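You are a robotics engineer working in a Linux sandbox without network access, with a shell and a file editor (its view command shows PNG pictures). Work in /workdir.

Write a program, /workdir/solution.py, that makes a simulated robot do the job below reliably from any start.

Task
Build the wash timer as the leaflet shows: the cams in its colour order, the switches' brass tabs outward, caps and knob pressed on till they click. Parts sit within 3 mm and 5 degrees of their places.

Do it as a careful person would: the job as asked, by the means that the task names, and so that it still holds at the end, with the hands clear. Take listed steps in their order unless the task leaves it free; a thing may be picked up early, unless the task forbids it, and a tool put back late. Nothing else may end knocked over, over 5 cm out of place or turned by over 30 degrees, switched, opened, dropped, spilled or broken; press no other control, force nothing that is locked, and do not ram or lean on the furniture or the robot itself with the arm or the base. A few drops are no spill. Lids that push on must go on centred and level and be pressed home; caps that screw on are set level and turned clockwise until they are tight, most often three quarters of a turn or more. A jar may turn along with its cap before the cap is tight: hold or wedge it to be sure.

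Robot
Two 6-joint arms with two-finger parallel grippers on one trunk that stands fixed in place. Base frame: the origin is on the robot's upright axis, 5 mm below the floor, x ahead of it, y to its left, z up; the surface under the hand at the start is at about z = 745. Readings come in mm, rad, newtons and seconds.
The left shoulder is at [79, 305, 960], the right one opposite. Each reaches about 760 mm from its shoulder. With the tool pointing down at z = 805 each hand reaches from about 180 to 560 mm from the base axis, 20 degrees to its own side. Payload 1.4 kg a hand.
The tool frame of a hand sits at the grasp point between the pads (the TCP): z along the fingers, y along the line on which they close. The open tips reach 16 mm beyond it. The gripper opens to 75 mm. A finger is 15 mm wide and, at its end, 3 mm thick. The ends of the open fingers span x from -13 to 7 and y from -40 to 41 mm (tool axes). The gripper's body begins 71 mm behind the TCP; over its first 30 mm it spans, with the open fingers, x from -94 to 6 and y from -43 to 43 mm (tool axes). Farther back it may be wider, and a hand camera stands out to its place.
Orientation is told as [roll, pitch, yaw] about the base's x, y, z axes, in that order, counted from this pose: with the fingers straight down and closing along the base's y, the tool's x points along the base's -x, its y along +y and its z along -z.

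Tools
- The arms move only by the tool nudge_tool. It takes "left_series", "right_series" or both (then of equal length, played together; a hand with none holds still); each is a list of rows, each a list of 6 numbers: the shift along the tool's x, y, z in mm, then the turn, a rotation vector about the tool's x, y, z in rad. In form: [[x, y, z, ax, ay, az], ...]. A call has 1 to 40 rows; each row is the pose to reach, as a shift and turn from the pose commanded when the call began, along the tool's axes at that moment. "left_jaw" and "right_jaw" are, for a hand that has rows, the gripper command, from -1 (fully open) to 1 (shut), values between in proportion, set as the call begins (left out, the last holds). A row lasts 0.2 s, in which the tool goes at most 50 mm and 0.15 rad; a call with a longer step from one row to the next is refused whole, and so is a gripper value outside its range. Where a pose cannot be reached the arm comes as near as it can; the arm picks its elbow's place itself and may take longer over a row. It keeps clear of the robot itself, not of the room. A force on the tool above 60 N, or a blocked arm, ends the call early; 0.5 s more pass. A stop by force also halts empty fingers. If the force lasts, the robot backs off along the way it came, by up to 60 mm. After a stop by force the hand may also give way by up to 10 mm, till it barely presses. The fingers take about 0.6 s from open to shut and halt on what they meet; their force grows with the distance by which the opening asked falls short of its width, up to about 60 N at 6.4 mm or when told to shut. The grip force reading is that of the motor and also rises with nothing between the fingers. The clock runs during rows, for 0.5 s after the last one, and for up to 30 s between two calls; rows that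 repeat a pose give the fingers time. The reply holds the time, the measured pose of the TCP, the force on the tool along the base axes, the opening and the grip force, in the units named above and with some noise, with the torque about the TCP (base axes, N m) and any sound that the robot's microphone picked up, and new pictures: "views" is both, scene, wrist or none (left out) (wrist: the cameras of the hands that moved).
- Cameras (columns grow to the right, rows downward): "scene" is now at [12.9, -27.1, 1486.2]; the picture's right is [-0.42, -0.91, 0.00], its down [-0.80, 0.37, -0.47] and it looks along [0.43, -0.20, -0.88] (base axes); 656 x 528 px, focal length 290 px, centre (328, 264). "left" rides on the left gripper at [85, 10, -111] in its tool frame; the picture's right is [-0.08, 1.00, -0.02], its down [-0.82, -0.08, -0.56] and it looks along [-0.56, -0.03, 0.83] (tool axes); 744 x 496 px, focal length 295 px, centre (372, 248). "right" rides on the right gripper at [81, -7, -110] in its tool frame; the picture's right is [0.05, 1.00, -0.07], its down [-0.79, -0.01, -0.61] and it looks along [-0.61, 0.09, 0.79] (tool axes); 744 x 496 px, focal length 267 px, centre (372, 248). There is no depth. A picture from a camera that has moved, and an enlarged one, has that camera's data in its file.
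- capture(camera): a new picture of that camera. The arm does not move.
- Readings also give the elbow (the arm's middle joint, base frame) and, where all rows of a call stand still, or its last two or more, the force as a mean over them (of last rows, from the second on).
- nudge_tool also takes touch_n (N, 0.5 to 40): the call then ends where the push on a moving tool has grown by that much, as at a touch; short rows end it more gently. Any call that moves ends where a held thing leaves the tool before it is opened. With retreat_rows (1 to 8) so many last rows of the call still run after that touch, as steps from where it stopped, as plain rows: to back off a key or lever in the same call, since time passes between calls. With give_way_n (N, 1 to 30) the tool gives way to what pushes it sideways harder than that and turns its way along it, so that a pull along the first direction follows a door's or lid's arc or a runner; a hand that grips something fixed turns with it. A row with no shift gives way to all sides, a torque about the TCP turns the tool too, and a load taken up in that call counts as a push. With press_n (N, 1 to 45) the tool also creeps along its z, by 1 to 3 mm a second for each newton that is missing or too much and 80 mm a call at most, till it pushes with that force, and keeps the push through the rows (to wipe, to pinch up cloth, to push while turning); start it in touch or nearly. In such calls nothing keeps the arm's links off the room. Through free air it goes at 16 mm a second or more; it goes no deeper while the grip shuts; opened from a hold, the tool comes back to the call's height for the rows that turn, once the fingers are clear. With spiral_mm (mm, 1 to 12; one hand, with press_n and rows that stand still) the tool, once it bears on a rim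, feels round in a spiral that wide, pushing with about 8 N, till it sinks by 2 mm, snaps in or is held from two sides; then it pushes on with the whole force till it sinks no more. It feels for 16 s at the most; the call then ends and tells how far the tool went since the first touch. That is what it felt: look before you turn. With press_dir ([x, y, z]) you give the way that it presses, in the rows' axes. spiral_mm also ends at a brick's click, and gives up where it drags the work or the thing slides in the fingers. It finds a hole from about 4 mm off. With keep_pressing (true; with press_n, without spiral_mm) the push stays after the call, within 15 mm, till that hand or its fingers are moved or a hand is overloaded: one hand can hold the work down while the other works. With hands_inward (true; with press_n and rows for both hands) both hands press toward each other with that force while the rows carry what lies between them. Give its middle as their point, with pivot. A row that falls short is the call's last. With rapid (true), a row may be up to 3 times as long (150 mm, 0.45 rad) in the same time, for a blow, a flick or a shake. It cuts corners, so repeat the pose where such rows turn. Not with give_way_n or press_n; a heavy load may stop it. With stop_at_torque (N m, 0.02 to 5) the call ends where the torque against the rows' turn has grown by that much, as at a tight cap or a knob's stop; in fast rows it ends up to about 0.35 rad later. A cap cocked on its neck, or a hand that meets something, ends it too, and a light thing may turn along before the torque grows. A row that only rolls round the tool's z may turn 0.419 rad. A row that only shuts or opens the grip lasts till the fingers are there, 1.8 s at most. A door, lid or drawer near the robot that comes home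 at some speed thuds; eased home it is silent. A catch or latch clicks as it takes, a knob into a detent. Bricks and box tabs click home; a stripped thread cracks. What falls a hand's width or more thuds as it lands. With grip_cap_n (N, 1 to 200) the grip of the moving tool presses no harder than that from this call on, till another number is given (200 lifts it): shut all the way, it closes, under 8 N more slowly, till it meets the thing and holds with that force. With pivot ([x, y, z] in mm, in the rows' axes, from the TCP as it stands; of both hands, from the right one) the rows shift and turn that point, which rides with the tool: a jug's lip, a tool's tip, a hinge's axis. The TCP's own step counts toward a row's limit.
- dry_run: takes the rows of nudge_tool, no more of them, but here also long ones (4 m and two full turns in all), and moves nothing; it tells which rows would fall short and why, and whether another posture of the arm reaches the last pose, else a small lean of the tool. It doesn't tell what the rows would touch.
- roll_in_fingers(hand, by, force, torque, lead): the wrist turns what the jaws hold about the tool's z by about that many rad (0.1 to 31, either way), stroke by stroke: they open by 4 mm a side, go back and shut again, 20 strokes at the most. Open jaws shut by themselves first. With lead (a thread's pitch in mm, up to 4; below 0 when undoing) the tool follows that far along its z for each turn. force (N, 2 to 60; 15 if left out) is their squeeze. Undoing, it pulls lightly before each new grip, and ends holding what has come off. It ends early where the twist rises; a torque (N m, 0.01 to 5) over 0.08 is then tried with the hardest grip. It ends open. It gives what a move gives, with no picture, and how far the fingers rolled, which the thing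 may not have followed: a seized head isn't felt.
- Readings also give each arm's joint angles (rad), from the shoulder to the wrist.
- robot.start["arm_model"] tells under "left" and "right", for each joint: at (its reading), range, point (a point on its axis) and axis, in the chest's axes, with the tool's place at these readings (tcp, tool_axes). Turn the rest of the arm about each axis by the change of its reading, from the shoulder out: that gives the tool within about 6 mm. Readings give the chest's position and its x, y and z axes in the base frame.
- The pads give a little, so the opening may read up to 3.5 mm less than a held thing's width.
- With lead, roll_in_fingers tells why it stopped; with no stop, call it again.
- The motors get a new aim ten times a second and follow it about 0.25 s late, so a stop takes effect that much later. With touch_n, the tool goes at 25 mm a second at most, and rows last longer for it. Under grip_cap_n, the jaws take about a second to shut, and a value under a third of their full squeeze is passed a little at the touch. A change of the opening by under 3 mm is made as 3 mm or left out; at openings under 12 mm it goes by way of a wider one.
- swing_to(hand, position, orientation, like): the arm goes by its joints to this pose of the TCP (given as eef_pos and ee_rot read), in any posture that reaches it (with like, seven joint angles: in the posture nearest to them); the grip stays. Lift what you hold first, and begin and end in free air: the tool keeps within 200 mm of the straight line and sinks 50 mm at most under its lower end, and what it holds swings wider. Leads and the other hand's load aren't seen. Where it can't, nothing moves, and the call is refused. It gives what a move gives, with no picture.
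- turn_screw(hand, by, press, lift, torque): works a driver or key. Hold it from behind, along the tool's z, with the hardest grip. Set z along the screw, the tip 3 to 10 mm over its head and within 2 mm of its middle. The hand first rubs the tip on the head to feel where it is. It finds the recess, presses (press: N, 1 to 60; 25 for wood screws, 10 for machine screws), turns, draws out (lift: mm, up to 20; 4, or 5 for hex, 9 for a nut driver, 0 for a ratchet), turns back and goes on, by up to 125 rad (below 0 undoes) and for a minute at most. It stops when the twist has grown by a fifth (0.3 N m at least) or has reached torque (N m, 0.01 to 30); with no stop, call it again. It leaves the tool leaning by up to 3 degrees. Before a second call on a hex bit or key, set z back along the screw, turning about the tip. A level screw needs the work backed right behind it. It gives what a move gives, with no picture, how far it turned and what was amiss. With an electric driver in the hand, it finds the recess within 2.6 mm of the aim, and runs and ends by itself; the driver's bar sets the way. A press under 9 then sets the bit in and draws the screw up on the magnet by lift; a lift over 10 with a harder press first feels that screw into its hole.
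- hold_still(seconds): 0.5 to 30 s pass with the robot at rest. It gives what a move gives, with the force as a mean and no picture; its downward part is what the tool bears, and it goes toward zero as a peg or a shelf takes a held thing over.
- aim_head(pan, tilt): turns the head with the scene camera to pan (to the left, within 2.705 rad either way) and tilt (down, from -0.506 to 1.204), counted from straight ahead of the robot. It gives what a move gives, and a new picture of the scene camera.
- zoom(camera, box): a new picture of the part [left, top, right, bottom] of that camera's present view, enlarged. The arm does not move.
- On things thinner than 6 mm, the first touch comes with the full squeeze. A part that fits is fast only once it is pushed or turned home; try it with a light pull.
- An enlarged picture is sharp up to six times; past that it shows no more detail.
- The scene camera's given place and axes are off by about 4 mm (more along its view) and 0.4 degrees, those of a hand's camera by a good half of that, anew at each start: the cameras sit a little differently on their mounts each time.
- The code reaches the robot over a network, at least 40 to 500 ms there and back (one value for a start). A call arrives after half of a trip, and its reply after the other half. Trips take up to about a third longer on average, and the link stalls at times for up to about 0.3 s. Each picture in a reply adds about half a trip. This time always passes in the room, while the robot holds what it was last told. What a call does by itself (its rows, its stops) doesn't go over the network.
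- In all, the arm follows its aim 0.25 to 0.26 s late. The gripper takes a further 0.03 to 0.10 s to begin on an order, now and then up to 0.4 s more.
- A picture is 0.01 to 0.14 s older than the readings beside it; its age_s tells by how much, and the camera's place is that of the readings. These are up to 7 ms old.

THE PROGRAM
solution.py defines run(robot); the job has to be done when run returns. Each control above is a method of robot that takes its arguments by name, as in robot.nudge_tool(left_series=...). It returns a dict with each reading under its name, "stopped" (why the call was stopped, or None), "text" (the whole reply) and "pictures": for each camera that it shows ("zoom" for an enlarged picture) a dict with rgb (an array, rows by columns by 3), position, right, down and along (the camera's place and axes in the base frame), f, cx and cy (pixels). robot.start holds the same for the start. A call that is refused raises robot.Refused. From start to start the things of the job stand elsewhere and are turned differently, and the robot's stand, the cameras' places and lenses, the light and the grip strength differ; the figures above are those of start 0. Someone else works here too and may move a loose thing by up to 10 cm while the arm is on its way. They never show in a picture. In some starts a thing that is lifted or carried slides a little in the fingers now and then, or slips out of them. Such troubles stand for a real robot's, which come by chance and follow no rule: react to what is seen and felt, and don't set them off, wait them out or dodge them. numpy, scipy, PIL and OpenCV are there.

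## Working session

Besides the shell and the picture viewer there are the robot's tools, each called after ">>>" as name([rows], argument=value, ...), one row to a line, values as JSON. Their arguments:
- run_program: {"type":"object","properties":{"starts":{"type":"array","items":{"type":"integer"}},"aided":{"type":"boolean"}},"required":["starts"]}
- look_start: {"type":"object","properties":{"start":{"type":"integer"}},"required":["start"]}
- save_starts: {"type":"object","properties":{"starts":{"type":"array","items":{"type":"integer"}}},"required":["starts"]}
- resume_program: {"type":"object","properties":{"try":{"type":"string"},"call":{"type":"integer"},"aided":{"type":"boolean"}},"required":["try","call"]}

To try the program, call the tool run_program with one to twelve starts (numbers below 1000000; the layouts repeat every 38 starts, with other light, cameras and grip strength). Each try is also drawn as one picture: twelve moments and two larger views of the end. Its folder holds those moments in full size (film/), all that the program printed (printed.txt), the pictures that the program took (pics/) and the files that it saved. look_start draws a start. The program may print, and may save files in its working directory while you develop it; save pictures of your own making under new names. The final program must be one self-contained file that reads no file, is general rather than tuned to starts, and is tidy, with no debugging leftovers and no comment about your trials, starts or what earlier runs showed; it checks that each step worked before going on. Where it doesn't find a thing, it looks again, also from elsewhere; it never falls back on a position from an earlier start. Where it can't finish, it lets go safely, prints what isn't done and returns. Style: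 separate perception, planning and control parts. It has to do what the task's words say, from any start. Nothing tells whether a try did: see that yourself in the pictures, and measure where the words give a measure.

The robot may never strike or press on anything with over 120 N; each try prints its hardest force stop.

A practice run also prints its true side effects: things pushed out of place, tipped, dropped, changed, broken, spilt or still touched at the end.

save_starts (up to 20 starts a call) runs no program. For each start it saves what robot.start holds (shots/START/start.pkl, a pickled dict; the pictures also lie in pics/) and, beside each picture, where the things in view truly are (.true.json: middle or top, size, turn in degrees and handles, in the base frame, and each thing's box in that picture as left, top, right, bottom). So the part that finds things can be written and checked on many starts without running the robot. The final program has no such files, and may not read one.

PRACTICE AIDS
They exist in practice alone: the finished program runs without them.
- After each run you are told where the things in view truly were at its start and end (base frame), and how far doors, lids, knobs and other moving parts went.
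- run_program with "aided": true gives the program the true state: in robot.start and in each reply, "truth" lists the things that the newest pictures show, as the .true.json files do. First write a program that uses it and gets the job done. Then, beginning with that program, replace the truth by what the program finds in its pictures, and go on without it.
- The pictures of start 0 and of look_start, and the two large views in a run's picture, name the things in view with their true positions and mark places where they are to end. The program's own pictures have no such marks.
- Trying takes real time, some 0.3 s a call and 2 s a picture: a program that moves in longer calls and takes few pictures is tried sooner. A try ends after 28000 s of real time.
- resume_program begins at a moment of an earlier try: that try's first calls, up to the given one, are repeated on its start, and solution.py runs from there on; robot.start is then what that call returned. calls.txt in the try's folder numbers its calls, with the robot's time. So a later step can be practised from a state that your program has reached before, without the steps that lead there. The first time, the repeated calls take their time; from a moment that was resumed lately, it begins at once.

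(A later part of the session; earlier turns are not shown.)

```bash
cd /workdir && cat src/50_planning.py
```

```text
# ==================================================================================================
# PLANNING
# ==================================================================================================

FULL_OPENING = 75.0
TIP = np.array([-3.5, 0.0, 16.0])                 # middle of the fingers' ends, in the tool frame
FINGER = np.array([[16, -10.5, 3, 3], [0, -24, 5, 5], [-15, -38, 6, 8], [-58, -80, 7, 24]], float)
"""Sections of a finger: z, least x, greatest x, thickness."""
TRAVEL_HEIGHT = 175.0                             # clears the gearbox
BASE_PLATE = (np.eye(4), rectangle(-120, -470, 178, 470), 910.0)      # of the robot, with a margin
TILTS = np.array([-24, -12, 0, 10, 18, 26, 32, 37, 42]) * DEG
AZIMUTHS = np.arange(24) * 15 * DEG


@dataclass(eq=False)
class Seat:
    """Where a part belongs on the gearbox, and the height at which it meets its shaft or posts."""

    kind: Kind
    x: float
    z: float
    entry: float
    clicks: bool = False

    @property
    def pose(self):
        return level_pose(self.x, 0, self.z)


def assembly_steps(colours):
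    """The leaflet's steps in their order."""
    seats = [Seat(RATCHET, 0, DECK, SHAFT_TOP)]
    for layer, colour in enumerate(colours):
        z = PLINTH + layer * PLATE
        seats += [Seat(SWITCH, PIN_X, z, PIN_TOP), Seat(CAMS[colour], 0, z, SHAFT_TOP)]
    top = DECK + PILLAR + PLATE
    seats += [Seat(SPACER, x, DECK, POST_TOP) for x in (POST_X, -POST_X)]
    seats += [Seat(BRIDGE, 0, DECK + PILLAR, SHAFT_TOP)]
    seats += [Seat(CAP, x, top, POST_TOP, clicks=True) for x in (POST_X, -POST_X)]
    return seats + [Seat(DIAL, 0, top, SHAFT_TOP), Seat(KNOB, 0, top + PLATE, SHAFT_TOP, True)]


class Obstacles:
    """Things in the way, each as a convex outline and the height of its top."""

    def __init__(self, blocks):
        """A block is a pose, an outline in its frame and the top in its frame."""
        self.normals, self.offsets, self.tops = [], [], []
        for pose, outline, top in blocks:
            corners = apply(pose, at_height(outline, top))
            normals = polar(1, yaw_of(pose) + np.arange(12) * np.pi / 6)
            self.normals.append(normals)
            self.offsets.append((corners[:, :2] @ normals.T).max(0))
            self.tops.append(corners[:, 2].max())
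        self.normals, self.offsets = np.array(self.normals), np.array(self.offsets)
        self.tops = np.array(self.tops)

    def distances(self, points, which=slice(None)):
        """Per obstacle and point, the distance as seen from above."""
        return (self.normals[which] @ points[:, :2].T - self.offsets[which, :, None]).max(1)

    def gaps(self, points, radii=0.0):
        """Per obstacle, how far it is from the nearest of some spheres; 20 stands for far."""
        near = (self.tops > points[:, 2].min() - 20) & (self.distances(points[:1])[:, 0] < 230)
        apart = np.maximum(self.distances(points, near), points[:, 2] - self.tops[near, None])
        gaps = np.full(len(near), 20.0)
        gaps[near] = (apart - radii).min(1, initial=20.0)
        return gaps


@dataclass
class World:
    """What is known of the table and the things on it."""

    gearbox: np.ndarray
    leaflet: np.ndarray
    trays: list = field(default_factory=list)
    loose: list = field(default_factory=list)
    fitted: list = field(default_factory=list)
    reserved: list = field(default_factory=list)  # outlines within which nothing is set down
    known_table: np.ndarray = None                # outline of what has been seen to bear things

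    @property
    def table(self):
        return self.gearbox[2, 3]

    def tray_outlines(self):
        return [apply(tray, at_height(TRAY.outline, 0))[:, :2] for tray in self.trays]

    def floor(self, point):
        in_tray = any(distance_to(outline, point) < 0 for outline in self.tray_outlines())
        return self.table + TRAY_FLOOR * in_tray

    def take_in(self, view, gearbox, missing, found):
        """Notes where gearbox and trays are in a view. Gives those of the missing parts it shows."""
        self.gearbox = level_pose(*gearbox[:2, 3], self.table, yaw_of(gearbox))
        trays = find_trays(view, self.table, yaw_of(self.leaflet) + np.pi / 2)
        if len(trays) >= len(self.trays) + bool(found):
            self.trays = trays
        taken = [footprint(GEARBOX, gearbox), *(footprint(part.kind, part.pose) for part in found)]
        return find_parts(view, missing, WORK_AREA, self.table, view.colour(ring(gearbox, 125, 0)), taken)

    def set_loose(self, parts):
        self.loose, self.reserved = parts, []
        for part in parts:
            part.pose = level_pose(*part.place[:2], self.floor(part.place), yaw_of(part.pose))
        if self.known_table is None:
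            self.known_table = outline_of(np.vstack([
                footprint(GEARBOX, self.gearbox), *self.tray_outlines(),
                *(footprint(part.kind, part.pose) for part in parts)]))

    def pegs(self):
        return [(tray, peg, TRAY_RIM + 1) for peg in TRAY_PEGS
                for tray in sorted(self.trays, key=lambda tray: tray[1, 3])[:1]]

    def obstacles(self, without=(), seat=None):
        """Everything but the given parts and the shaft, pins or post of a seat; loose parts first."""
        things = [(part.kind, part.pose) for part in self.loose if part not in without]
        things += [(each.kind, self.gearbox @ each.pose) for each in self.fitted]
        blocks = [(pose, footprint(kind, np.eye(4)), kind.height) for kind, pose in things]
        blocks += [(self.gearbox, prism.outline, prism.z1 + 1) for prism in GEARBOX.shape
                   if prism.planes is not None and not (
                       seat and prism.z1 > 60 and abs(prism.outline[:, 0].mean() - seat.x) < 1)]
        sides = np.stack([TRAY.outline, np.roll(TRAY.outline, 1, 0)], 1)
        blocks += [(tray, np.vstack([1.015 * side, 0.985 * side]), TRAY_RIM)
                   for tray in self.trays for side in sides] + self.pegs()
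        blocks += [(levelled(self.leaflet), rectangle(-220, back - 10, 220, 200),
                    (back + 25) * np.tan(LEAFLET_LEAN)) for back in range(0, 150, 25)]
        return Obstacles([*blocks, BASE_PLATE])


def hand_solids(opening):
    """Corners of the convex pieces of the hand, in the tool frame."""
    pieces = [[[x, y, z] for x in (-95, 8) for y in (-80, 80) for z in (-58, -200)]]
    for sign in (-1, 1):
        for sections in zip(FINGER + [1.5, 0, 0, 0], FINGER[1:]):
            pieces.append([[x, sign * (opening / 2 + y), z] for z, x0, x1, thick in sections
                           for x in (x0 - 1.5, x1 + 1.5) for y in (-1, 1.5 * thick + 1)])
    return np.array(pieces)


def hand_spheres():
    """Small spheres that cover the shut hand: centres, radii, and the way each moves on opening."""
    spheres = []
    for z in (16, 13, 10, 6, 2, -3, -9, -16, -24, -34, -46):
        x0, x1, thick = (np.interp(-z, -FINGER[:, 0], FINGER[:, k]) for k in (1, 2, 3))
        spheres += [[x, sign * y, z, (16 - z) / 15, sign] for x in np.linspace(x0, x1, 6)
                    for y in (0, thick) for sign in (-1, 1)]
    spheres += [[x, y, -80, 9, 0] for x in np.linspace(-88, 0, 6) for y in np.linspace(-60, 60, 7)]
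    spheres += [[x, 0, -118, 12, 0] for x in (0, 20, 40, 60)]
    spheres += [[x, y, z, 6, 0] for x, z in ((80, -112), (98, -100), (111, -115), (98, -132))
                for y in (-20, 0, 20)]
    spheres += [[-44, 0, z, 42, 0] for z in (-135, -170, -210)]
    spheres = np.array(spheres, float)
    return spheres[:, :3], spheres[:, 3], np.outer(spheres[:, 4], [0, 0.5, 0])


HAND_CENTRES, HAND_RADII, HAND_OPENS = hand_spheres()


def hand_gaps(obstacles, tool, opening):
    return obstacles.gaps(apply(tool, HAND_CENTRES + HAND_OPENS * opening), HAND_RADII)


def hand_clearance(obstacles, tool, opening):
    return hand_gaps(obstacles, tool, opening).min()


def tool_pose(spot, azimuth, tilt):
    """The fingers' ends at a spot, pointing down and by tilt towards the azimuth."""
    rotation = rot_z(azimuth) @ rot_y(np.pi - tilt)
    bite = TIP + [min(5.5, 9 * tilt), 0, 0]       # tilted fingers bite with their low corner
    lowest = min((rotation @ [x, 0, TIP[2]])[2] for x in FINGER[0, 1:3])
    return make_pose(rotation, np.asarray(spot, float) - [*(rotation @ bite)[:2], lowest])


def grip_of(kind, azimuth):
    """Where the fingers' ends take a part that they meet at this azimuth, and its width there."""
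    if kind in (SWITCH, BRIDGE):
        if abs(wrap(azimuth, np.pi)) < DEG:
            return (0, 0, 0), 44.0 if kind is SWITCH else 34.0
        return None
    height, width = {SPACER: (34, 16.0), CAP: (2.5, 16.0), KNOB: (4, 30.0), RATCHET: (0, 50.0),
                     DIAL: (0, 56.0)}.get(kind, (0, 46.0))
    return (0, 0, height), width


@dataclass
class Grasp:
    side: str
    kind: Kind
    tilt: float
    azimuth: float                                # in the part's frame

    @property
    def pose(self):
        """The tool in the part's frame."""
        return tool_pose(grip_of(self.kind, self.azimuth)[0], self.azimuth, self.tilt)

    @property
    def width(self):
        return grip_of(self.kind, self.azimuth)[1]

    @property
    def opening(self):
        return self.width + 8

    def likeness(self):
        """By side, tilt and azimuth: how like this one each grasp is, from 0 to 1."""
        apart = np.hypot(2 * (TILTS[:, None] - self.tilt), wrap(AZIMUTHS - self.azimuth))
        return np.array([(side == self.side) * np.exp(-(apart / 0.5) ** 2) for side in SIDES])


def posture_cost(model, tool):
    """Infinite where an arm cannot take a pose, and high where it barely can."""
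    margin = model.margin(tool)
    return np.inf if margin < 4 * DEG else max(0.0, 1 - margin / (20 * DEG)) ** 2


def grasp_costs(models, kind, pose, obstacles, rise=0.0):
    """Cost of each grasp (by side, tilt and azimuth) of a part at a pose and up to rise above."""
    costs = np.full((len(SIDES), len(TILTS), len(AZIMUTHS)), np.inf)
    for (row, column), _ in np.ndenumerate(costs[0]):
        if grip_of(kind, AZIMUTHS[column]):
            grasp = Grasp("", kind, TILTS[row], AZIMUTHS[column])
            tool = pose @ grasp.pose
            reach = [max(posture_cost(models[side], raised(tool, z)) for z in {0, rise})
                     for side in SIDES]
            if min(reach) < np.inf:
                room = hand_clearance(obstacles, raised(tool, 3), grasp.opening)
                cramp = np.inf if room < -1 else max(0.0, 1 - room / 4) ** 2 * 2
                costs[:, row, column] = np.array(reach) + cramp + 2 * (grasp.tilt - 0.1) ** 2
    return costs


def grasp_at(kind, costs):
    side, row, column = np.unravel_index(costs.argmin(), costs.shape)
    return Grasp(SIDES[side], kind, TILTS[row], AZIMUTHS[column])


def by_turn(costs):
    """Costs of grasps for each of the turns of the part that the azimuths give."""
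    return np.stack([np.roll(costs, -turn, -1) for turn in range(len(AZIMUTHS))])


@cache
def rim_of(kind):
    """Points round the foot of a part."""
    return at_height(along_outline(footprint(kind, np.eye(4)), 6)[0], 1)


def free_spots(world, part, obstacles, count=4):
    """Places to set a part down for either arm or for both, with the turns in which it fits."""
    grid = np.stack(np.meshgrid(*(np.arange(*limits, 15) for limits in WORK_AREA.T)), -1)
    grid = grid[distance_to(world.known_table, grid) < -25]
    room = np.min([*obstacles.distances(grid), *(distance_to(area, grid) for area in world.reserved)],
                  0) - grip_of(part.kind, 0)[1] / 2
    grid, room = grid[room > 14], room[room > 14]
    left, right = (np.abs(length(grid - SHOULDERS[side][:2]) - 360) for side in SIDES)
    rim = rim_of(part.kind)[:, :2]
    spots = []
    for remoteness in (np.maximum(left, right), left + right / 3, right + left / 3):
        wanted = len(spots) + count
        for spot in grid[np.argsort(remoteness + 4 * np.maximum(0, 30 - room))]:
            if len(spots) < wanted and all(length(spot - pose[:2, 3]) > 45 for pose, _ in spots):
                rims = [spot + rim @ rot_z(turn)[:2, :2].T for turn in AZIMUTHS]
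                fits = [obstacles.distances(each).min() > 9
                        and distance_to(world.known_table, each).max() < 10 for each in rims]
                if any(fits):
                    spots.append((level_pose(*spot, world.floor(spot)), np.array(fits)))
    return spots


def resting_place(models, world, held):
    """A free place at which a hand can set down what it holds."""
    obstacles, grasp = world.obstacles([held.part]), held.grasp
    poses = [spot @ level_pose(0, 0, 0, turn)
             for spot, fits in free_spots(world, held.part, obstacles) for turn in AZIMUTHS[fits]]

    def cost(pose):
        tool = pose @ invert(held.pose)
        return (posture_cost(models[grasp.side], tool)
                + max(0, 4 - hand_clearance(obstacles, raised(tool, 3), grasp.opening)))

    return min([*poses, held.part.pose], key=cost)


@dataclass
class Move:
    """Take a part with a grasp, and fit it in a turn or else set it down at a stopover."""

    cost: float
    part: Part
    grasp: Grasp
    turn: float = 0.0
    stopover: np.ndarray = None

    @property
    def side(self):
        return self.grasp.side


class Routes:
    """The cheapest ways of one kind of part to its seat, with stopovers to change grip or hand."""

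    STOPOVER_COST = 2.0

    def __init__(self, models, world, part, seat):
        self.models, self.kind = models, part.kind
        self.obstacles = world.obstacles([part])
        fitting = grasp_costs(models, self.kind, world.gearbox @ seat.pose,
                              world.obstacles([part], seat), seat.entry - seat.z + 10)
        steep = np.maximum(0, np.abs(TILTS[:, None] / DEG - 5) - 5) ** 2 / 70
        alike = np.abs(wrap(AZIMUTHS, self.kind.period or AZIMUTHS[1])) < DEG
        self.fitting = by_turn(fitting + steep)
        self.fitting[~alike] = np.inf
        self.world, self.part = world, part
        self.spots, self.setting_down = [], np.full((1, *self.fitting.shape), np.inf)

    def add_stopovers(self):
        self.spots = free_spots(self.world, self.part, self.obstacles)
        if not self.spots:
            return
        stand_in = CAMS["red"] if self.kind in (SWITCH, BRIDGE) else self.kind
        there = np.stack([by_turn(grasp_costs(self.models, stand_in, pose, self.obstacles))
                          for pose, _ in self.spots])
        there[~np.stack([fits for _, fits in self.spots])] = np.inf
        there[..., [not grip_of(self.kind, azimuth) for azimuth in AZIMUTHS]] = np.inf
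        for _ in range(3):
            onward = (2 * there + self.from_hand()).min((2, 3, 4), keepdims=True)
            self.setting_down = there + onward + self.STOPOVER_COST

    def from_hand(self):
        return np.minimum(self.fitting.min(0), self.setting_down.min((0, 1)))

    def first_move(self, penalties=0.0, aside=False):
        """The first move on the cheapest way; with aside, on one that begins with a stopover."""
        taking = grasp_costs(self.models, self.kind, self.part.pose, self.obstacles) + penalties
        at_best = taking.min() + self.fitting.min() + self.STOPOVER_COST
        if aside or (taking + self.from_hand()).min() > at_best:
            self.add_stopovers()
        if aside:
            self.fitting[:] = np.inf
        costs = taking + self.from_hand()
        choice = (..., *np.unravel_index(costs.argmin(), costs.shape))
        fitting, setting_down = self.fitting[choice], self.setting_down[choice]
        move = Move(costs.min(), self.part, grasp_at(self.kind, costs), AZIMUTHS[fitting.argmin()])
        if setting_down.min() < fitting.min():
            spot, turn = np.unravel_index(setting_down.argmin(), setting_down.shape)
            move.stopover = self.spots[spot][0] @ level_pose(0, 0, 0, AZIMUTHS[turn])
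        return move


@dataclass
class Drag:
    """Press the shut fingers on a flat part and pull it along, to bring it within reach."""

    cost: float
    part: Part
    side: str
    rotation: np.ndarray                          # of the tool
    handle: np.ndarray                            # where the fingers press, in the part's frame
    way: np.ndarray = None

    def tool(self, pose):
        """The tool's pose when the low corner of the fingers is on the part at this pose."""
        corners = at_height(rectangle(FINGER[0, 1], -3, FINGER[0, 2], 3), TIP[2]) @ self.rotation.T
        low = corners[corners[:, 2] < corners[:, 2].min() + 1].mean(0)
        return make_pose(self.rotation, apply(pose, self.handle) - low)

    def trail(self, pose, way):
        """The part's poses every 5 mm of the way: it trails behind the fingers."""
        gyration = 0.9 * length(footprint(self.part.kind, np.eye(4))).mean()
        poses, step = [pose], 5 * unit(way)
        for _ in range(round(length(way) / 5)):
            lever = (poses[-1][:3, :3] @ self.handle) * [1, 1, 0]
            turn = np.cross(lever, step) / (gyration**2 + lever @ lever)
            poses.append(shifted(turned(poses[-1], turn, apply(poses[-1], self.handle)), step))
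        return poses


def drag_starts(models, part, obstacles):
    """For each arm and each of a flat part's holes, or its near rim, the best way to press on it."""
    for side, model in models.items():
        outward = unit((part.place - SHOULDERS[side]) * [1, 1, 0])
        near_rim = -(grip_of(part.kind, 0)[1] / 2 - 11) * (outward @ part.pose[:3, :3])[:2]
        handles = {BRIDGE: [(-POST_X, 0), (0, 0), (POST_X, 0)], SWITCH: [(0, -PIN_Y), (0, PIN_Y)]}
        for handle in handles.get(part.kind, [(0, 0), near_rim]):
            drags = []
            for swing, tilt, roll in product((-20, 0, 20), (30, 34, 38, 42, 46, 50), range(-80, 81, 20)):
                rotation = (rot_z(np.arctan2(outward[1], outward[0]) + swing * DEG)
                            @ rot_y(np.pi - tilt * DEG) @ rot_z(roll * DEG))
                cost = (handle is near_rim) + (abs(swing) + abs(roll) + 4 * (tilt - 30)) / 80
                drag = Drag(cost, part, side, rotation, np.r_[handle, PLATE])
                tool = drag.tool(part.pose)
                drag.cost += 2 * posture_cost(model, raised(tool, 15))
                if drag.cost < np.inf and hand_clearance(obstacles, tool, 0) > 3:
                    drags.append(drag)
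            yield from sorted(drags, key=lambda drag: drag.cost)[:1]


def possible_drags(models, world, part):
    """Drags that keep clear of all fixed things, each with the poses that the part goes through."""
    fixed, pegs = world.obstacles(world.loose), Obstacles([*world.pegs(), BASE_PLATE])
    rim = rim_of(part.kind)
    core = rim * (1 - 5 / length(rim))[:, None]     # the ends may brush along a tray's rim

    def gaps(pose):
        return np.r_[fixed.gaps(apply(pose, core)) - 3, pegs.gaps(apply(pose, rim)) * 3 - 24]

    allowed = np.minimum(gaps(part.pose), 0) - 2
    headings = at_height(polar(1, AZIMUTHS), 0)
    for start in drag_starts(models, part, fixed) if part.kind.height == PLATE else []:
        for heading in headings[headings @ unit(part.place - SHOULDERS[start.side]) < 0.3]:
            poses = start.trail(part.pose, 220 * heading)[::2]
            for count, pose in enumerate(poses):
                tool = start.tool(pose)
                if ((gaps(pose) < allowed).any() or hand_clearance(fixed, tool, 0) < 3
                        or distance_to(world.known_table, tool[:3, 3]) > 0
                        or posture_cost(models[start.side], tool) == np.inf):
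                    break
                if count > 2 and count % 2:
                    yield replace(start, way=10 * count * heading), poses[:count + 1]


@dataclass
class Preparation:
    """Drags that make a part easy to take, with all poses of the part and of the hand on the way."""

    part: Part
    poses: list
    drags: list = field(default_factory=list)
    hands: list = field(default_factory=list)     # pairs of a tool's pose and an opening
    blockers: list = field(default_factory=list)  # loose parts that have to make room
    cost: float = np.inf

    def then(self, drag, poses):
        return Preparation(self.part, self.poses + poses, [*self.drags, replace(drag, part=self.part)],
                           self.hands + [(drag.tool(pose), 0) for pose in poses])

    def swept(self):
        return np.vstack([apply(pose, rim_of(self.part.kind)) for pose in self.poses])

    def area(self):
        return outline_of(np.vstack([self.swept(), ring(self.hands[-1][0], 45, 0)]))

    def rate(self, models, world, fixed, everything):
        """Adds the grasp that is to follow, and works out the cost of it all."""
        costs = grasp_costs(models, self.part.kind, self.poses[-1], fixed)
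        if costs.min() == np.inf:
            return
        grasp = grasp_at(self.part.kind, costs)
        self.hands = [*self.hands, (raised(self.poses[-1] @ grasp.pose, 3), grasp.opening)]
        others = [other for other in world.loose if other is not self.part]
        gaps = [everything.gaps(apply(pose, rim_of(self.part.kind))) for pose in self.poses]
        touched = np.min(gaps, 0) < np.minimum(gaps[0] - 2, 7)
        touched |= np.min([hand_gaps(everything, *hand) for hand in self.hands], 0) < 3
        self.blockers = [other for other, hit in zip(others, touched) if hit]
        if self.drags or self.blockers:
            self.cost = (sum(1 + drag.cost + length(drag.way) / 150 for drag in self.drags)
                         + 3 * costs.min() + 2.5 * len(self.blockers))


def best_preparation(models, world, part):
    """The cheapest way to make a part easy to take, with as few drags as will do."""
    fixed, everything = world.obstacles(world.loose), world.obstacles([part])
    best = Preparation(part, [part.pose])
    frontier = [replace(best)]
    best.rate(models, world, fixed, everything)
    for _ in range(3):
        options = [each.then(*drag) for each in frontier
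                   for drag in possible_drags(models, world, Part(part.kind, each.poses[-1]))]
        options.sort(key=lambda each: -length(each.poses[-1][:3, 3] - SHOULDERS[each.drags[-1].side]))
        nearest_by_turn = {round(yaw_of(each.poses[-1]) / 0.3): each for each in options}
        frontier = [replace(each) for each in nearest_by_turn.values()]
        for option in options:
            option.rate(models, world, fixed, everything)
        best = min([best, *options], key=lambda each: each.cost)
        if best.cost < np.inf:
            break
    return best


def next_action(models, world, seats, penalties=0.0):
    """The move or drag that comes next on the way to filling the first of these seats."""
    parts = [part for part in world.loose if part.kind is seats[0].kind]
    if not parts:
        raise Trouble(f"the {seats[0].kind.name} is not in sight")
    action = min((Routes(models, world, part, seats[0]).first_move(penalties) for part in parts),
                 key=lambda move: move.cost)
    if action.cost > 5.5:
        plan = min((best_preparation(models, world, part) for part in parts), key=lambda each: each.cost)
        if plan.cost + 2 < action.cost and not plan.blockers:
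            return plan.drags[0]
        for blocker in plan.blockers if plan.cost + 2 < action.cost else []:
            cleared = replace(world, reserved=[*world.reserved, plan.area()])
            seat = next(seat for seat in seats if seat.kind is blocker.kind)
            move = Routes(models, cleared, blocker, seat).first_move(penalties, aside=True)
            if move.cost < np.inf:
                return move
    if action.cost == np.inf:
        raise Trouble(f"the {seats[0].kind.name} is out of reach")
    return action


def widest_opening(obstacles, tool, width):
    """How far to open the fingers round a part without meeting its neighbours."""
    return max((min(width + more, FULL_OPENING) for more in (16, 12, 8)),
               key=lambda opening: min(3, hand_clearance(obstacles, raised(tool, 3), opening)))


def viewing_poses(model, world, count):
    """Poses from which a hand's camera sees the gearbox, as unlike each other as can be."""
    middle, obstacles = apply(world.gearbox, [0, 0, 60]), world.obstacles()
    poses = []
    for azimuth, tilt, height, across, down in product(
            AZIMUTHS, (-0.2, 0.15, 0.5), (170, 215), (-0.45, 0, 0.45), (-0.5, -0.2)):
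        tool = tool_pose([0, 0, world.table + height], azimuth, tilt)
        camera = tool @ model.mount
        ray = camera[:3, :3] @ [across, down, 1]
        tool = shifted(tool, middle - camera[:3, 3] - ray * (middle[2] - camera[2, 3]) / ray[2])
        if model.margin(tool) > 8 * DEG and hand_clearance(obstacles, tool, FULL_OPENING) > 19:
            poses.append(tool)
    if len(poses) < count:
        return []
    joints = np.array([model.joints(pose) for pose in poses]) * [2, 1, 1, 1, 1.5, 0.6]
    chosen = [length(joints - joints.mean(0)).argmin()]
    while len(chosen) < count:
        chosen.append(length(joints[:, None] - joints[chosen]).min(1).argmax())
    return [poses[index] for index in chosen[:1] + sorted(chosen[1:], key=lambda k: joints[k, 5])]
```

```bash
cd /workdir && cat src/60_control.py src/70_skills.py
```

```text
# ==================================================================================================
# CONTROL: moving the arms
# ==================================================================================================

class Link:
    """The robot, its latest readings and what it has heard."""

    def __init__(self, robot):
        self.robot, self.reading, self.clicks = robot, robot.start, 0

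    def act(self, name, **arguments):
        try:
            self.reading = getattr(self.robot, name)(**arguments)
        except self.robot.Refused as refusal:
            raise Trouble(f"{name} was refused: {refusal}") from refusal
        self.clicks += any(word in str(self.reading.get("heard")) for word in ("snap", "click"))
        return self.reading

    def picture(self, camera, box=None):
        if box is None:
            return self.robot.capture(camera=camera)["pictures"][camera]
        return self.robot.zoom(camera=camera, box=[float(edge) for edge in box])["pictures"]["zoom"]


class Arm:
    """One arm, commanded joint by joint so that the friction of each can be made up for."""

    STIFFNESS = np.array([80, 80, 80, 10, 10, 10]) * 1000.0           # N mm per rad
    SLACK = np.array([0.22, 0.08, 0.05, 0.12, 0.13, 0.1]) * DEG       # between motor and link
    # How far the command has to lead a joint that turns down (first row) or up (second row):
    # without load, and for each N m that weight puts on it.
    LEADS = np.array([[-0.55, -0.3, -0.3, -0.8, -0.75, -0.75],
                      [0.55, 0.35, 0.25, 0.8, 0.75, 0.75]]) * DEG
    LEADS_BY_LOAD = np.array([[0, -0.18, -0.18, -0.3, -1.5, 0], [0, 0.11, 0.11, -0.3, -1.5, 0]]) * DEG
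    LAGS = np.array([0, 0, 0, 0.4, 0.4, 0.4])                         # in rows
    FINEST = 0.04 * DEG
    ROWS = 40

    def __init__(self, link, side):
        self.link, self.side, self.ideal = link, side, Kinematics(side)
        picture = link.robot.start["pictures"].get(side) or link.picture(side)
        self.lens = picture["f"], (picture["cx"], picture["cy"]), np.shape(picture["rgb"])[1::-1]
        self.model = ArmModel(self.ideal, invert(self.read_pose) @ camera_pose(picture))
        self.command, self.command_known = self.motors, False
        self.learnt_leads = np.zeros((2, 6))

    def read(self, name):
        return self.link.reading[f"{self.side}_{name}"]

    @property
    def read_pose(self):
        rotation = Rotation.from_euler("xyz", self.read("ee_rot")).as_matrix()
        return make_pose(rotation @ rot_y(np.pi), self.read("eef_pos"))

    @property
    def motors(self):
        return np.delete(self.read("joint angles"), 2)

    @property
    def joints(self):
        strain = np.clip((self.command - self.motors) / (0.25 * DEG), -1, 1)
        return self.motors - self.SLACK * strain

    @property
    def tool(self):
        return self.model.tool(self.joints)

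    @property
    def camera(self):
        return Camera(self.tool @ self.model.mount, *self.lens)

    @property
    def opening(self):
        return self.read("gripper_width")

    def play(self, commands, opening=None):
        """Sends joint commands as rows of tool poses."""
        rows = [self.command]
        for command in commands:
            step = difference(self.ideal.forward(command), self.ideal.forward(rows[-1]))
            count = 1 + int(max(length(step[:3]) / 45, length(step[3:]) / 0.137))
            rows += list(np.linspace(rows[-1], command, count + 1)[1:])
        for first in range(1, len(rows), self.ROWS):
            batch = rows[first:first + self.ROWS]
            back = invert(self.ideal.forward(self.command))
            steps = [back @ self.ideal.forward(joints) for joints in batch]
            order = {f"{self.side}_series": [difference(step, np.eye(4)).tolist() for step in steps]}
            if opening is not None:
                order[f"{self.side}_jaw"] = float(np.clip(1 - 2 * opening / FULL_OPENING, -1, 1))
            reply = self.link.act("nudge_tool", **order)
            self.command = batch[-1]
            amiss = reply["stopped"] or "".join(reply[key] for key in reply if "out of reach" in key)
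            if amiss:
                self.command, self.command_known = self.motors, False
                raise Trouble(f"the {self.side} arm stopped short: {amiss}")

    def lead(self, joints, ways):
        """How far the commands lie ahead of joints that turn down (-1), rest (0) or turn up (1)."""
        down, up = (self.LEADS + self.LEADS_BY_LOAD * self.ideal.weight_torques(joints)
                    + self.learnt_leads)
        return (up + down) / 2 + ways * (up - down) / 2

    def strain(self, joints, force):
        """How far the commands have to lie off the joints for the fingertips to exert a force."""
        return force @ self.model.jacobian(joints, TIP)[:3] / self.STIFFNESS

    def follow(self, path, opening=None, free=True, force=(0, 0, 0)):
        """Leads the joints along a path. In free air, it learns their friction on the way."""
        here, ways = self.joints, np.zeros(6)
        commands = [here + self.lead(here, ways) + self.strain(here, force)]
        for joints, ahead in zip(path, [*path[1:], path[-1]]):
            turning = np.abs(joints - here) > self.FINEST
            ways = np.where(turning, np.sign(joints - here), ways)
            here = np.where(turning, joints, here)
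            commands.append(here + self.lead(here, ways) + self.strain(here, force)
                            + self.LAGS * (ahead - joints))
        before = self.joints  # DEV
        self.play(commands + commands[-1:], opening)
        NOTE("follow", side=self.side, before=before, goal=here, after=self.joints, ways=ways, lead=self.lead(here, ways), free=free, rows=len(path))  # DEV
        if free and length(difference(self.model.tool(here), self.tool)[:3]) > 25:
            raise Trouble(f"something holds the {self.side} arm up")
        if free and here[2] > 42 * DEG:           # a nearly straight arm follows only loosely
            short = np.stack([ways < 0, ways > 0]) * (here - self.joints)
            self.learnt_leads = np.clip(self.learnt_leads + 0.3 * short, -0.7 * DEG, 0.7 * DEG)

    def paced(self, poses, speed):
        """Joint angles, one set a row, along closely spaced poses at a top speed in mm/s."""
        steps = np.array([difference(*pair) for pair in zip(poses[1:], poses)])
        way = np.r_[0, np.cumsum(np.maximum(length(steps[:, :3]), 330 * length(steps[:, 3:])))]
        strides = np.ones(1) * min(5, 0.2 * speed)
        while strides.sum() < way[-1]:
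            from_end = np.minimum(np.arange(len(strides) + 1), np.arange(len(strides) + 1)[::-1])
            strides = np.minimum(5 + 12 * from_end, 0.2 * speed)
        joints = np.array([self.model.joints(pose) for pose in poses])
        marks = np.cumsum(strides) / strides.sum() * way[-1]
        return list(np.stack([np.interp(marks, way, angles) for angles in joints.T], 1))

    def line(self, start, end, speed):
        way = difference(end, start)
        return self.paced([shifted(turned(start, way[3:] * share, start[:3, 3]), way[:3] * share)
                           for share in np.linspace(0, 1, 16)], speed)

    def move(self, *tools, speed=60, free=True):
        """Goes straight to each of some poses."""
        self.follow([joints for start, end in zip((self.tool, *tools), tools)
                     for joints in self.line(start, end, speed)], free=free)

    def settle(self, tool, tolerance):
        """Goes on correcting until the tool is within tolerance of a pose."""
        for _ in range(4):
            miss = difference(tool, self.tool)
            if max(length(miss[:3]), 80 * length(miss[3:])) < tolerance:
                return
            self.move(tool)

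    def travel(self, tool, height, opening=None):
        """Goes straight up to a height, across, and straight down to a pose."""
        def lifted(pose):
            return raised(pose, max(0.0, height - pose[2, 3]))

        if self.tool[2, 3] < height - 10:
            self.move(lifted(self.tool), speed=150, free=self.command_known)
        if not self.command_known:
            self.fix_command()
        start, end = (self.model.joints(lifted(pose)) for pose in (self.tool, tool))
        across = [lifted(self.model.tool(joints)) for joints in np.linspace(start, end, 30)]
        self.follow(self.paced([self.tool, *across], 220) + self.line(lifted(tool), tool, 130), opening)

    def fix_command(self):
        """Rows count from the last command, which is not told; a swing on the spot sets it."""
        joints = self.ideal.clipped(self.joints, 5 * DEG)
        pose = self.ideal.forward(joints)
        angles = Rotation.from_matrix(pose[:3, :3] @ rot_y(np.pi)).as_euler("xyz")
        self.link.act("swing_to", hand=self.side, position=pose[:3, 3].tolist(),
                      orientation=angles.tolist(), like=np.insert(joints, 2, 0).tolist())
        self.command, self.command_known = joints, True

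    def grip(self, opening):
        """Works the fingers while the joints rest."""
        self.play([self.joints + self.lead(self.joints, 0)] * 3, opening)

    def push(self, joints, force):
        """Strains with the fingertips against what holds the joints at these angles."""
        strain = self.strain(joints, force)
        command = joints + strain + self.lead(joints, np.clip(strain / DEG, -1, 1))
        count = 2 + int(np.abs(command - self.command).max() / DEG)
        self.play([*np.linspace(self.command, command, count), command])

    def park(self, height, bearing):
        """Moves aside, out of the head camera's view."""
        bearing = -self.ideal.sign * bearing
        spot = self.ideal.shoulder + [*polar(260, bearing), 10]
        self.travel(tool_pose(spot, bearing, 0), height)


# ==================================================================================================
# CONTROL: what a hand does with the parts
# ==================================================================================================

@dataclass
class Held:
    part: Part
    grasp: Grasp
    pose: np.ndarray                              # of the part, in the tool frame

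    @property
    def kind(self):
        return self.part.kind


class Hand:
    """An arm with its camera, and the part that it holds."""

    HOVER, CHAMFER = 7.0, 1.2
    DRAG_FORCE, LONGEST_DRAG = 3.5, 90.0
    PRESS_FORCES = (6, 12, 19, 26, 32, 38, 43, 48)
    SEARCH = [(0, 0), (0, 0), *polar(1.1, np.arange(4) * np.pi / 2),
              *polar(1.9, (np.arange(6) + 0.5) * np.pi / 3)]

    def __init__(self, link, side):
        self.arm = Arm(link, side)
        self.eye = HandEye(self.arm)
        self.held = None

    def travel(self, world, tool, opening=None):
        hang = 34 if self.held and self.held.kind is SPACER else 0
        self.arm.travel(tool, world.table + TRAVEL_HEIGHT + hang, opening)

    def calibrate(self, world):
        """Learns the arm's errors from views of the gearbox. Tells whether these agree."""
        arm, sightings = self.arm, []
        for pose in viewing_poses(arm.model, world, 10):
            self.travel(world, pose, FULL_OPENING)
            camera = self.eye.own_place(world.gearbox)
            if camera.score > 0.65:
                sightings.append((arm.joints, camera.pose))
                if len(sightings) in (1, 3):
                    arm.model, _ = arm.model.fitted_to(sightings)
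        if len(sightings) < 6:
            return False
        arm.model, misses = arm.model.fitted_to(sightings)
        NOTE("calibrated", True, worst=misses, zeros=arm.model.zeros / DEG, shift=arm.model.shift, mount=(arm.model.mount - arm.model.given_mount)[:3, 3])  # DEV
        NOTE("sightings", side=arm.side, sightings=sightings, mount=arm.model.given_mount)  # DEV
        return (misses < 5).sum() >= 6

    def take(self, world, part, grasp):
        """Picks a part up. Tells whether it lay as planned; if not, it only corrects the part."""
        arm, kind = self.arm, part.kind
        opening = widest_opening(world.obstacles([part]), part.pose @ grasp.pose, grasp.width)
        tips = grip_of(kind, grasp.azimuth)[0][2]
        self.travel(world, raised(part.pose @ grasp.pose, 66 - tips / 2), opening)
        seen = self.eye.lying(part, 22)
        NOTE("seen", True, d=difference(seen, part.pose) / [1, 1, 1, DEG, DEG, DEG])  # DEV
        if not kind.period:
            seen = turned(seen, UP * (yaw_of(part.pose) - yaw_of(seen)), seen[:3, 3])
        if abs(difference(seen, part.pose)[5]) > 8 * DEG:
            part.pose = level_pose(*part.place, yaw_of(seen))
            return False
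        above = kind.height - tips + 8
        arm.move(raised(seen @ grasp.pose, 60 - tips / 2), raised(seen @ grasp.pose, above))
        first = seen  # DEV
        seen = self.eye.lying(Part(kind, seen), 6)
        NOTE("seen2", True, d=difference(seen, first) / [1, 1, 1, DEG, DEG, DEG], miss=difference(raised(seen @ grasp.pose, above), arm.tool) / [1, 1, 1, DEG, DEG, DEG])  # DEV
        arm.settle(raised(seen @ grasp.pose, above - 2), 3.0)
        arm.move(raised(seen @ grasp.pose, 0 if tips else -2.5), speed=20, free=False)
        NOTE("down", True, miss=difference(seen @ grasp.pose, arm.tool) / [1, 1, 1, DEG, DEG, DEG])  # DEV
        self.shut_on(part, grasp, seen)
        arm.move(raised(arm.tool, 25))
        self.look_at_held()
        NOTE("taken", True, w=arm.opening, d=difference(self.held.pose, invert(grasp.pose)) / [1, 1, 1, DEG, DEG, DEG])  # DEV
        return True

    def shut_on(self, part, grasp, pose):
        self.arm.grip(0)
        if not grasp.width - 8 < self.arm.opening < grasp.width + 2:
            self.arm.grip(self.arm.opening + 8)
            raise Trouble(f"the fingers missed the {part.kind.name}")
        pose = invert(self.arm.tool) @ pose
        self.held = Held(part, grasp, shifted(pose, [0, -pose[1, 3], 0]))

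    def drag(self, world, drag):
        """Pulls a part along with the shut fingers pressed on it, and sees where it has got to."""
        arm, part = self.arm, drag.part
        self.travel(world, raised(drag.tool(part.pose), 55), 0)
        seen = self.eye.lying(part, 22)
        if abs(difference(seen, part.pose)[5]) > 8 * DEG:
            part.pose = level_pose(*part.place, yaw_of(seen))
            return
        arm.move(raised(drag.tool(seen), 50), raised(drag.tool(seen), 16))
        seen = self.eye.lying(Part(part.kind, seen), 6)
        arm.settle(raised(drag.tool(seen), 6), 2.0)
        arm.move(raised(drag.tool(seen), -4), speed=20, free=False)
        start, force = arm.tool, -self.DRAG_FORCE * UP
        arm.push(arm.joints, force)
        NOTE("pressed", True, miss=difference(arm.tool, drag.tool(seen)) / [1, 1, 1, DEG, DEG, DEG])  # DEV
        way = drag.way / np.ceil(length(drag.way) / self.LONGEST_DRAG - 0.01)
        arm.follow(arm.line(start, shifted(start, way), 30), free=False,
                   force=force + 0.4 * self.DRAG_FORCE * unit(way))
        arm.push(arm.joints, np.zeros(3))
        expected = drag.trail(seen, difference(arm.tool, start)[:3] * [1, 1, 0])[-1]
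        arm.move(raised(arm.tool, 55))
        pose = self.eye.lying(Part(part.kind, expected), 35)
        NOTE("trail", True, way=way, d=difference(pose, expected) / [1, 1, 1, DEG, DEG, DEG])  # DEV
        part.pose = level_pose(*part.place + difference(pose, seen)[:3] * [1, 1, 0], yaw_of(pose))

    def check_grip(self):
        if self.held and self.arm.opening < self.held.grasp.width - 8:
            name, self.held = self.held.kind.name, None
            raise Trouble(f"the {name} has slipped out")

    def look_at_held(self):
        self.check_grip()
        self.held.pose = self.eye.held(self.held.kind, self.held.pose)

    def let_go(self, rise):
        self.arm.grip(self.held.grasp.opening)
        self.held = None
        self.arm.move(raised(self.arm.tool, rise), speed=40, free=False)

    def set_down(self, world, spot):
        """Sets the held part down at a spot, unless something lies there."""
        arm, held = self.arm, self.held
        self.travel(world, raised(spot, 62) @ invert(held.pose))
        self.look_at_held()
        if not self.eye.is_free(held, spot):
            world.reserved.append(footprint(held.kind, spot))
            raise Trouble("something lies where a part was to be set down")
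        arm.move(raised(spot, 20) @ invert(held.pose))
        arm.move(raised(spot, -7) @ invert(held.pose), speed=25, free=False)
        pose = arm.tool @ held.pose
        NOTE("set", True, d=difference(pose, spot) / [1, 1, 1, DEG, DEG, DEG])  # DEV
        held.part.pose = level_pose(*pose[:2, 3], spot[2, 3], yaw_of(pose))
        self.let_go(30)

    def aim(self, world, gearbox, entry):
        """Trims the wrist until lowering the shoulder alone brings the part to the entry.

        Gives the gearbox's pose and the shoulder's angle at the entry.
        """
        arm, held = self.arm, self.held
        lever = POST_X / 2 if held.kind is BRIDGE else PIN_Y if held.kind.period else 0
        for tolerance in (0.6, 0.6, 0.7, 0.8, 0.9, 1.0, np.inf):
            self.check_grip()
            gearbox = self.eye.gearbox(gearbox, world.fitted, held, 4)
            miss = difference(gearbox @ entry, arm.tool @ held.pose)
            jacobian = arm.model.jacobian(arm.joints, held.pose[:3, 3])[[0, 1, 2, 5]]
            step = np.zeros(6)
            step[[1, 3, 4, 5]] = np.linalg.solve(jacobian[:, [1, 3, 4, 5]], miss[[0, 1, 2, 5]])
            trim = step * [0, 0, 0, 1, 1, 1]
            NOTE("aim", True, miss=miss / [1, 1, 1, DEG, DEG, DEG], left=jacobian @ trim / [1, 1, 1, DEG], trim=trim[3:] / DEG)  # DEV
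            if length(jacobian @ trim * [1, 1, 0, lever]) < tolerance:
                break
            arm.follow([arm.joints + trim])
        return gearbox, arm.joints[1] + step[1]

    def thread(self, world, gearbox, seat, turn):
        """Brings the hovering part onto its shaft, pins or post. Gives the gearbox's pose."""
        arm, held = self.arm, self.held

        def nod(angle):
            step = (angle - arm.joints[1]) * np.eye(6)[1]
            arm.follow(np.linspace(arm.joints, arm.joints + step, 5)[1:], free=False)

        def offset():
            return (invert(gearbox) @ arm.tool @ held.pose)[:3, 3] - [seat.x, 0, seat.entry]

        drift = np.zeros(2)                       # of the part from where it is aimed
        for spot in self.SEARCH:
            entry = level_pose(*spot - drift + [seat.x, 0], seat.entry - self.CHAMFER, turn)
            gearbox, touch = self.aim(world, gearbox, entry)
            per_mm = -1 / arm.model.jacobian(arm.joints, held.pose[:3, 3])[2, 1]
            for depth in (5, 9):
                if offset()[2] > -4:
                    nod(touch + per_mm * depth)
                    NOTE("tap", True, depth=depth, at=offset())  # DEV
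            self.look_at_held()
            gearbox = self.eye.gearbox(gearbox, world.fitted, held, 4)
            NOTE("tapped", True, kind=held.kind.name, at=difference(invert(gearbox) @ arm.tool @ held.pose, level_pose(seat.x, 0, seat.entry, turn)) / [1, 1, 1, DEG, DEG, DEG], az=(invert(gearbox) @ arm.tool)[:2, 0])  # DEV
            if offset()[2] < -2.5 and length(offset()[:2]) < 2.5:
                return gearbox
            drift = np.clip(drift + 0.7 * (offset()[:2] - spot), -1.2, 1.2)
            nod(arm.joints[1] - per_mm * (self.HOVER - offset()[2]))
        raise Trouble(f"the {held.kind.name} does not go on")

    def put_on(self, world, seat, turn):
        """Puts the held part on its seat and lets go."""
        held, gearbox, clicks = self.held, world.gearbox, self.arm.link.clicks

        def tool_at(height):
            return gearbox @ level_pose(seat.x, 0, height, turn) @ invert(held.pose)

        self.travel(world, tool_at(SHAFT_TOP + 32))
        self.look_at_held()
        gearbox = self.eye.gearbox(gearbox, world.fitted, held, 15)
        NOTE("gearbox", True, d=difference(gearbox, world.gearbox) / [1, 1, 1, DEG, DEG, DEG])  # DEV
        world.gearbox = level_pose(*gearbox[:2, 3], world.table, yaw_of(gearbox))
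        self.arm.move(tool_at(SHAFT_TOP + 24), tool_at(seat.entry + self.HOVER), speed=35)
        gearbox = self.thread(world, gearbox, seat, turn)
        self.lower(gearbox, seat, turn, clicks)

    def lower(self, gearbox, seat, turn, clicks):
        """Takes the threaded part down to its seat, and lets go."""
        arm, held = self.arm, self.held
        height = (invert(gearbox) @ arm.tool @ held.pose)[2, 3]
        start, end = (gearbox @ level_pose(seat.x, 0, z, turn) @ invert(held.pose)
                      for z in (height, seat.z - 1))
        if seat.clicks:
            self.press(raised(arm.tool, -2), clicks)
        else:
            arm.follow(arm.line(start, end, 25), free=False)
        NOTE("lowered", True, at=difference(invert(gearbox) @ arm.tool @ held.pose, level_pose(seat.x, 0, seat.z, turn)) / [1, 1, 1, DEG, DEG, DEG])  # DEV
        self.let_go(max(30, SHAFT_TOP - 10 - seat.z))

    def press(self, tool, clicks):
        """Presses down from a pose, ever harder, until more than so many clicks have been heard."""
        arm = self.arm
        for force in self.PRESS_FORCES:
            heard = arm.link.clicks > clicks
            arm.push(arm.model.joints(tool), -UP * force)
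            NOTE("press", True, f=force, at=difference(arm.tool, tool) / [1, 1, 1, DEG, DEG, DEG], F=np.array(arm.read("contact_force")))  # DEV
            if heard or arm.link.clicks > clicks and force > 20:
                break
        arm.push(arm.model.joints(tool), np.zeros(3))

    def inspect(self, world, seat, move):
        """Looks at a seat from above it. Gives the gearbox's pose and the part's, if it is on."""
        tool = world.gearbox @ level_pose(seat.x, 0, SHAFT_TOP + 40, move.turn) @ move.grasp.pose
        for first_look in (True, False):
            if not first_look or length(difference(tool, self.arm.tool)[:2]) > 20:
                self.travel(world, tool)
            try:
                gearbox = self.eye.gearbox(world.gearbox, world.fitted + [seat], None, 10)
            except Trouble:
                continue
            match = self.eye.seated(gearbox, world.fitted, seat, move.turn)
            NOTE("seated", True, kind=seat.kind.name, score=match.score, at=difference(match.pose, level_pose(seat.x, 0, seat.z, move.turn)) / [1, 1, 1, DEG, DEG, DEG])  # DEV
            if match.score > 0.6 and match.pose[2, 3] > seat.z - PLATE / 2:
                return gearbox, match.pose
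        raise Trouble(f"the {seat.kind.name} is not to be seen on its seat")

    def make_sure(self, world, seat, move, clicks):
        """Checks that a part is home, square and, if it should, has clicked; else sets it right."""
        arm = self.arm
        for _ in range(4):
            gearbox, pose = self.inspect(world, seat, move)
            home = pose[2, 3] < seat.z + 2.5
            askew = seat.kind.period and abs(wrap(yaw_of(pose) - move.turn)) > 3.5 * DEG
            if arm.link.clicks > clicks if seat.clicks else home and not askew:
                return
            tool = gearbox @ level_pose(*pose[:3, 3], move.turn) @ move.grasp.pose
            if seat.clicks:
                top = apply(gearbox @ pose, [0, 0, seat.kind.height])
                tool = tool_pose(top, yaw_of(gearbox) + move.turn + move.grasp.azimuth, move.grasp.tilt)
                self.travel(world, raised(tool, 20), 0)
                arm.settle(raised(tool, 5), 1.5)
                arm.move(raised(tool, -4), speed=20, free=False)
                self.press(raised(arm.tool, -1), clicks)
                arm.move(raised(arm.tool, 30), free=False)
                arm.grip(move.grasp.opening)
            else:
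                arm.settle(raised(tool, seat.kind.height + 4), 2.0)
                arm.move(raised(tool, 1), speed=20, free=False)
                self.shut_on(move.part, move.grasp, gearbox @ pose)
                self.look_at_held()
                self.lower(gearbox, seat, move.turn, clicks)
        raise Trouble(f"the {seat.kind.name} does not go home")
```

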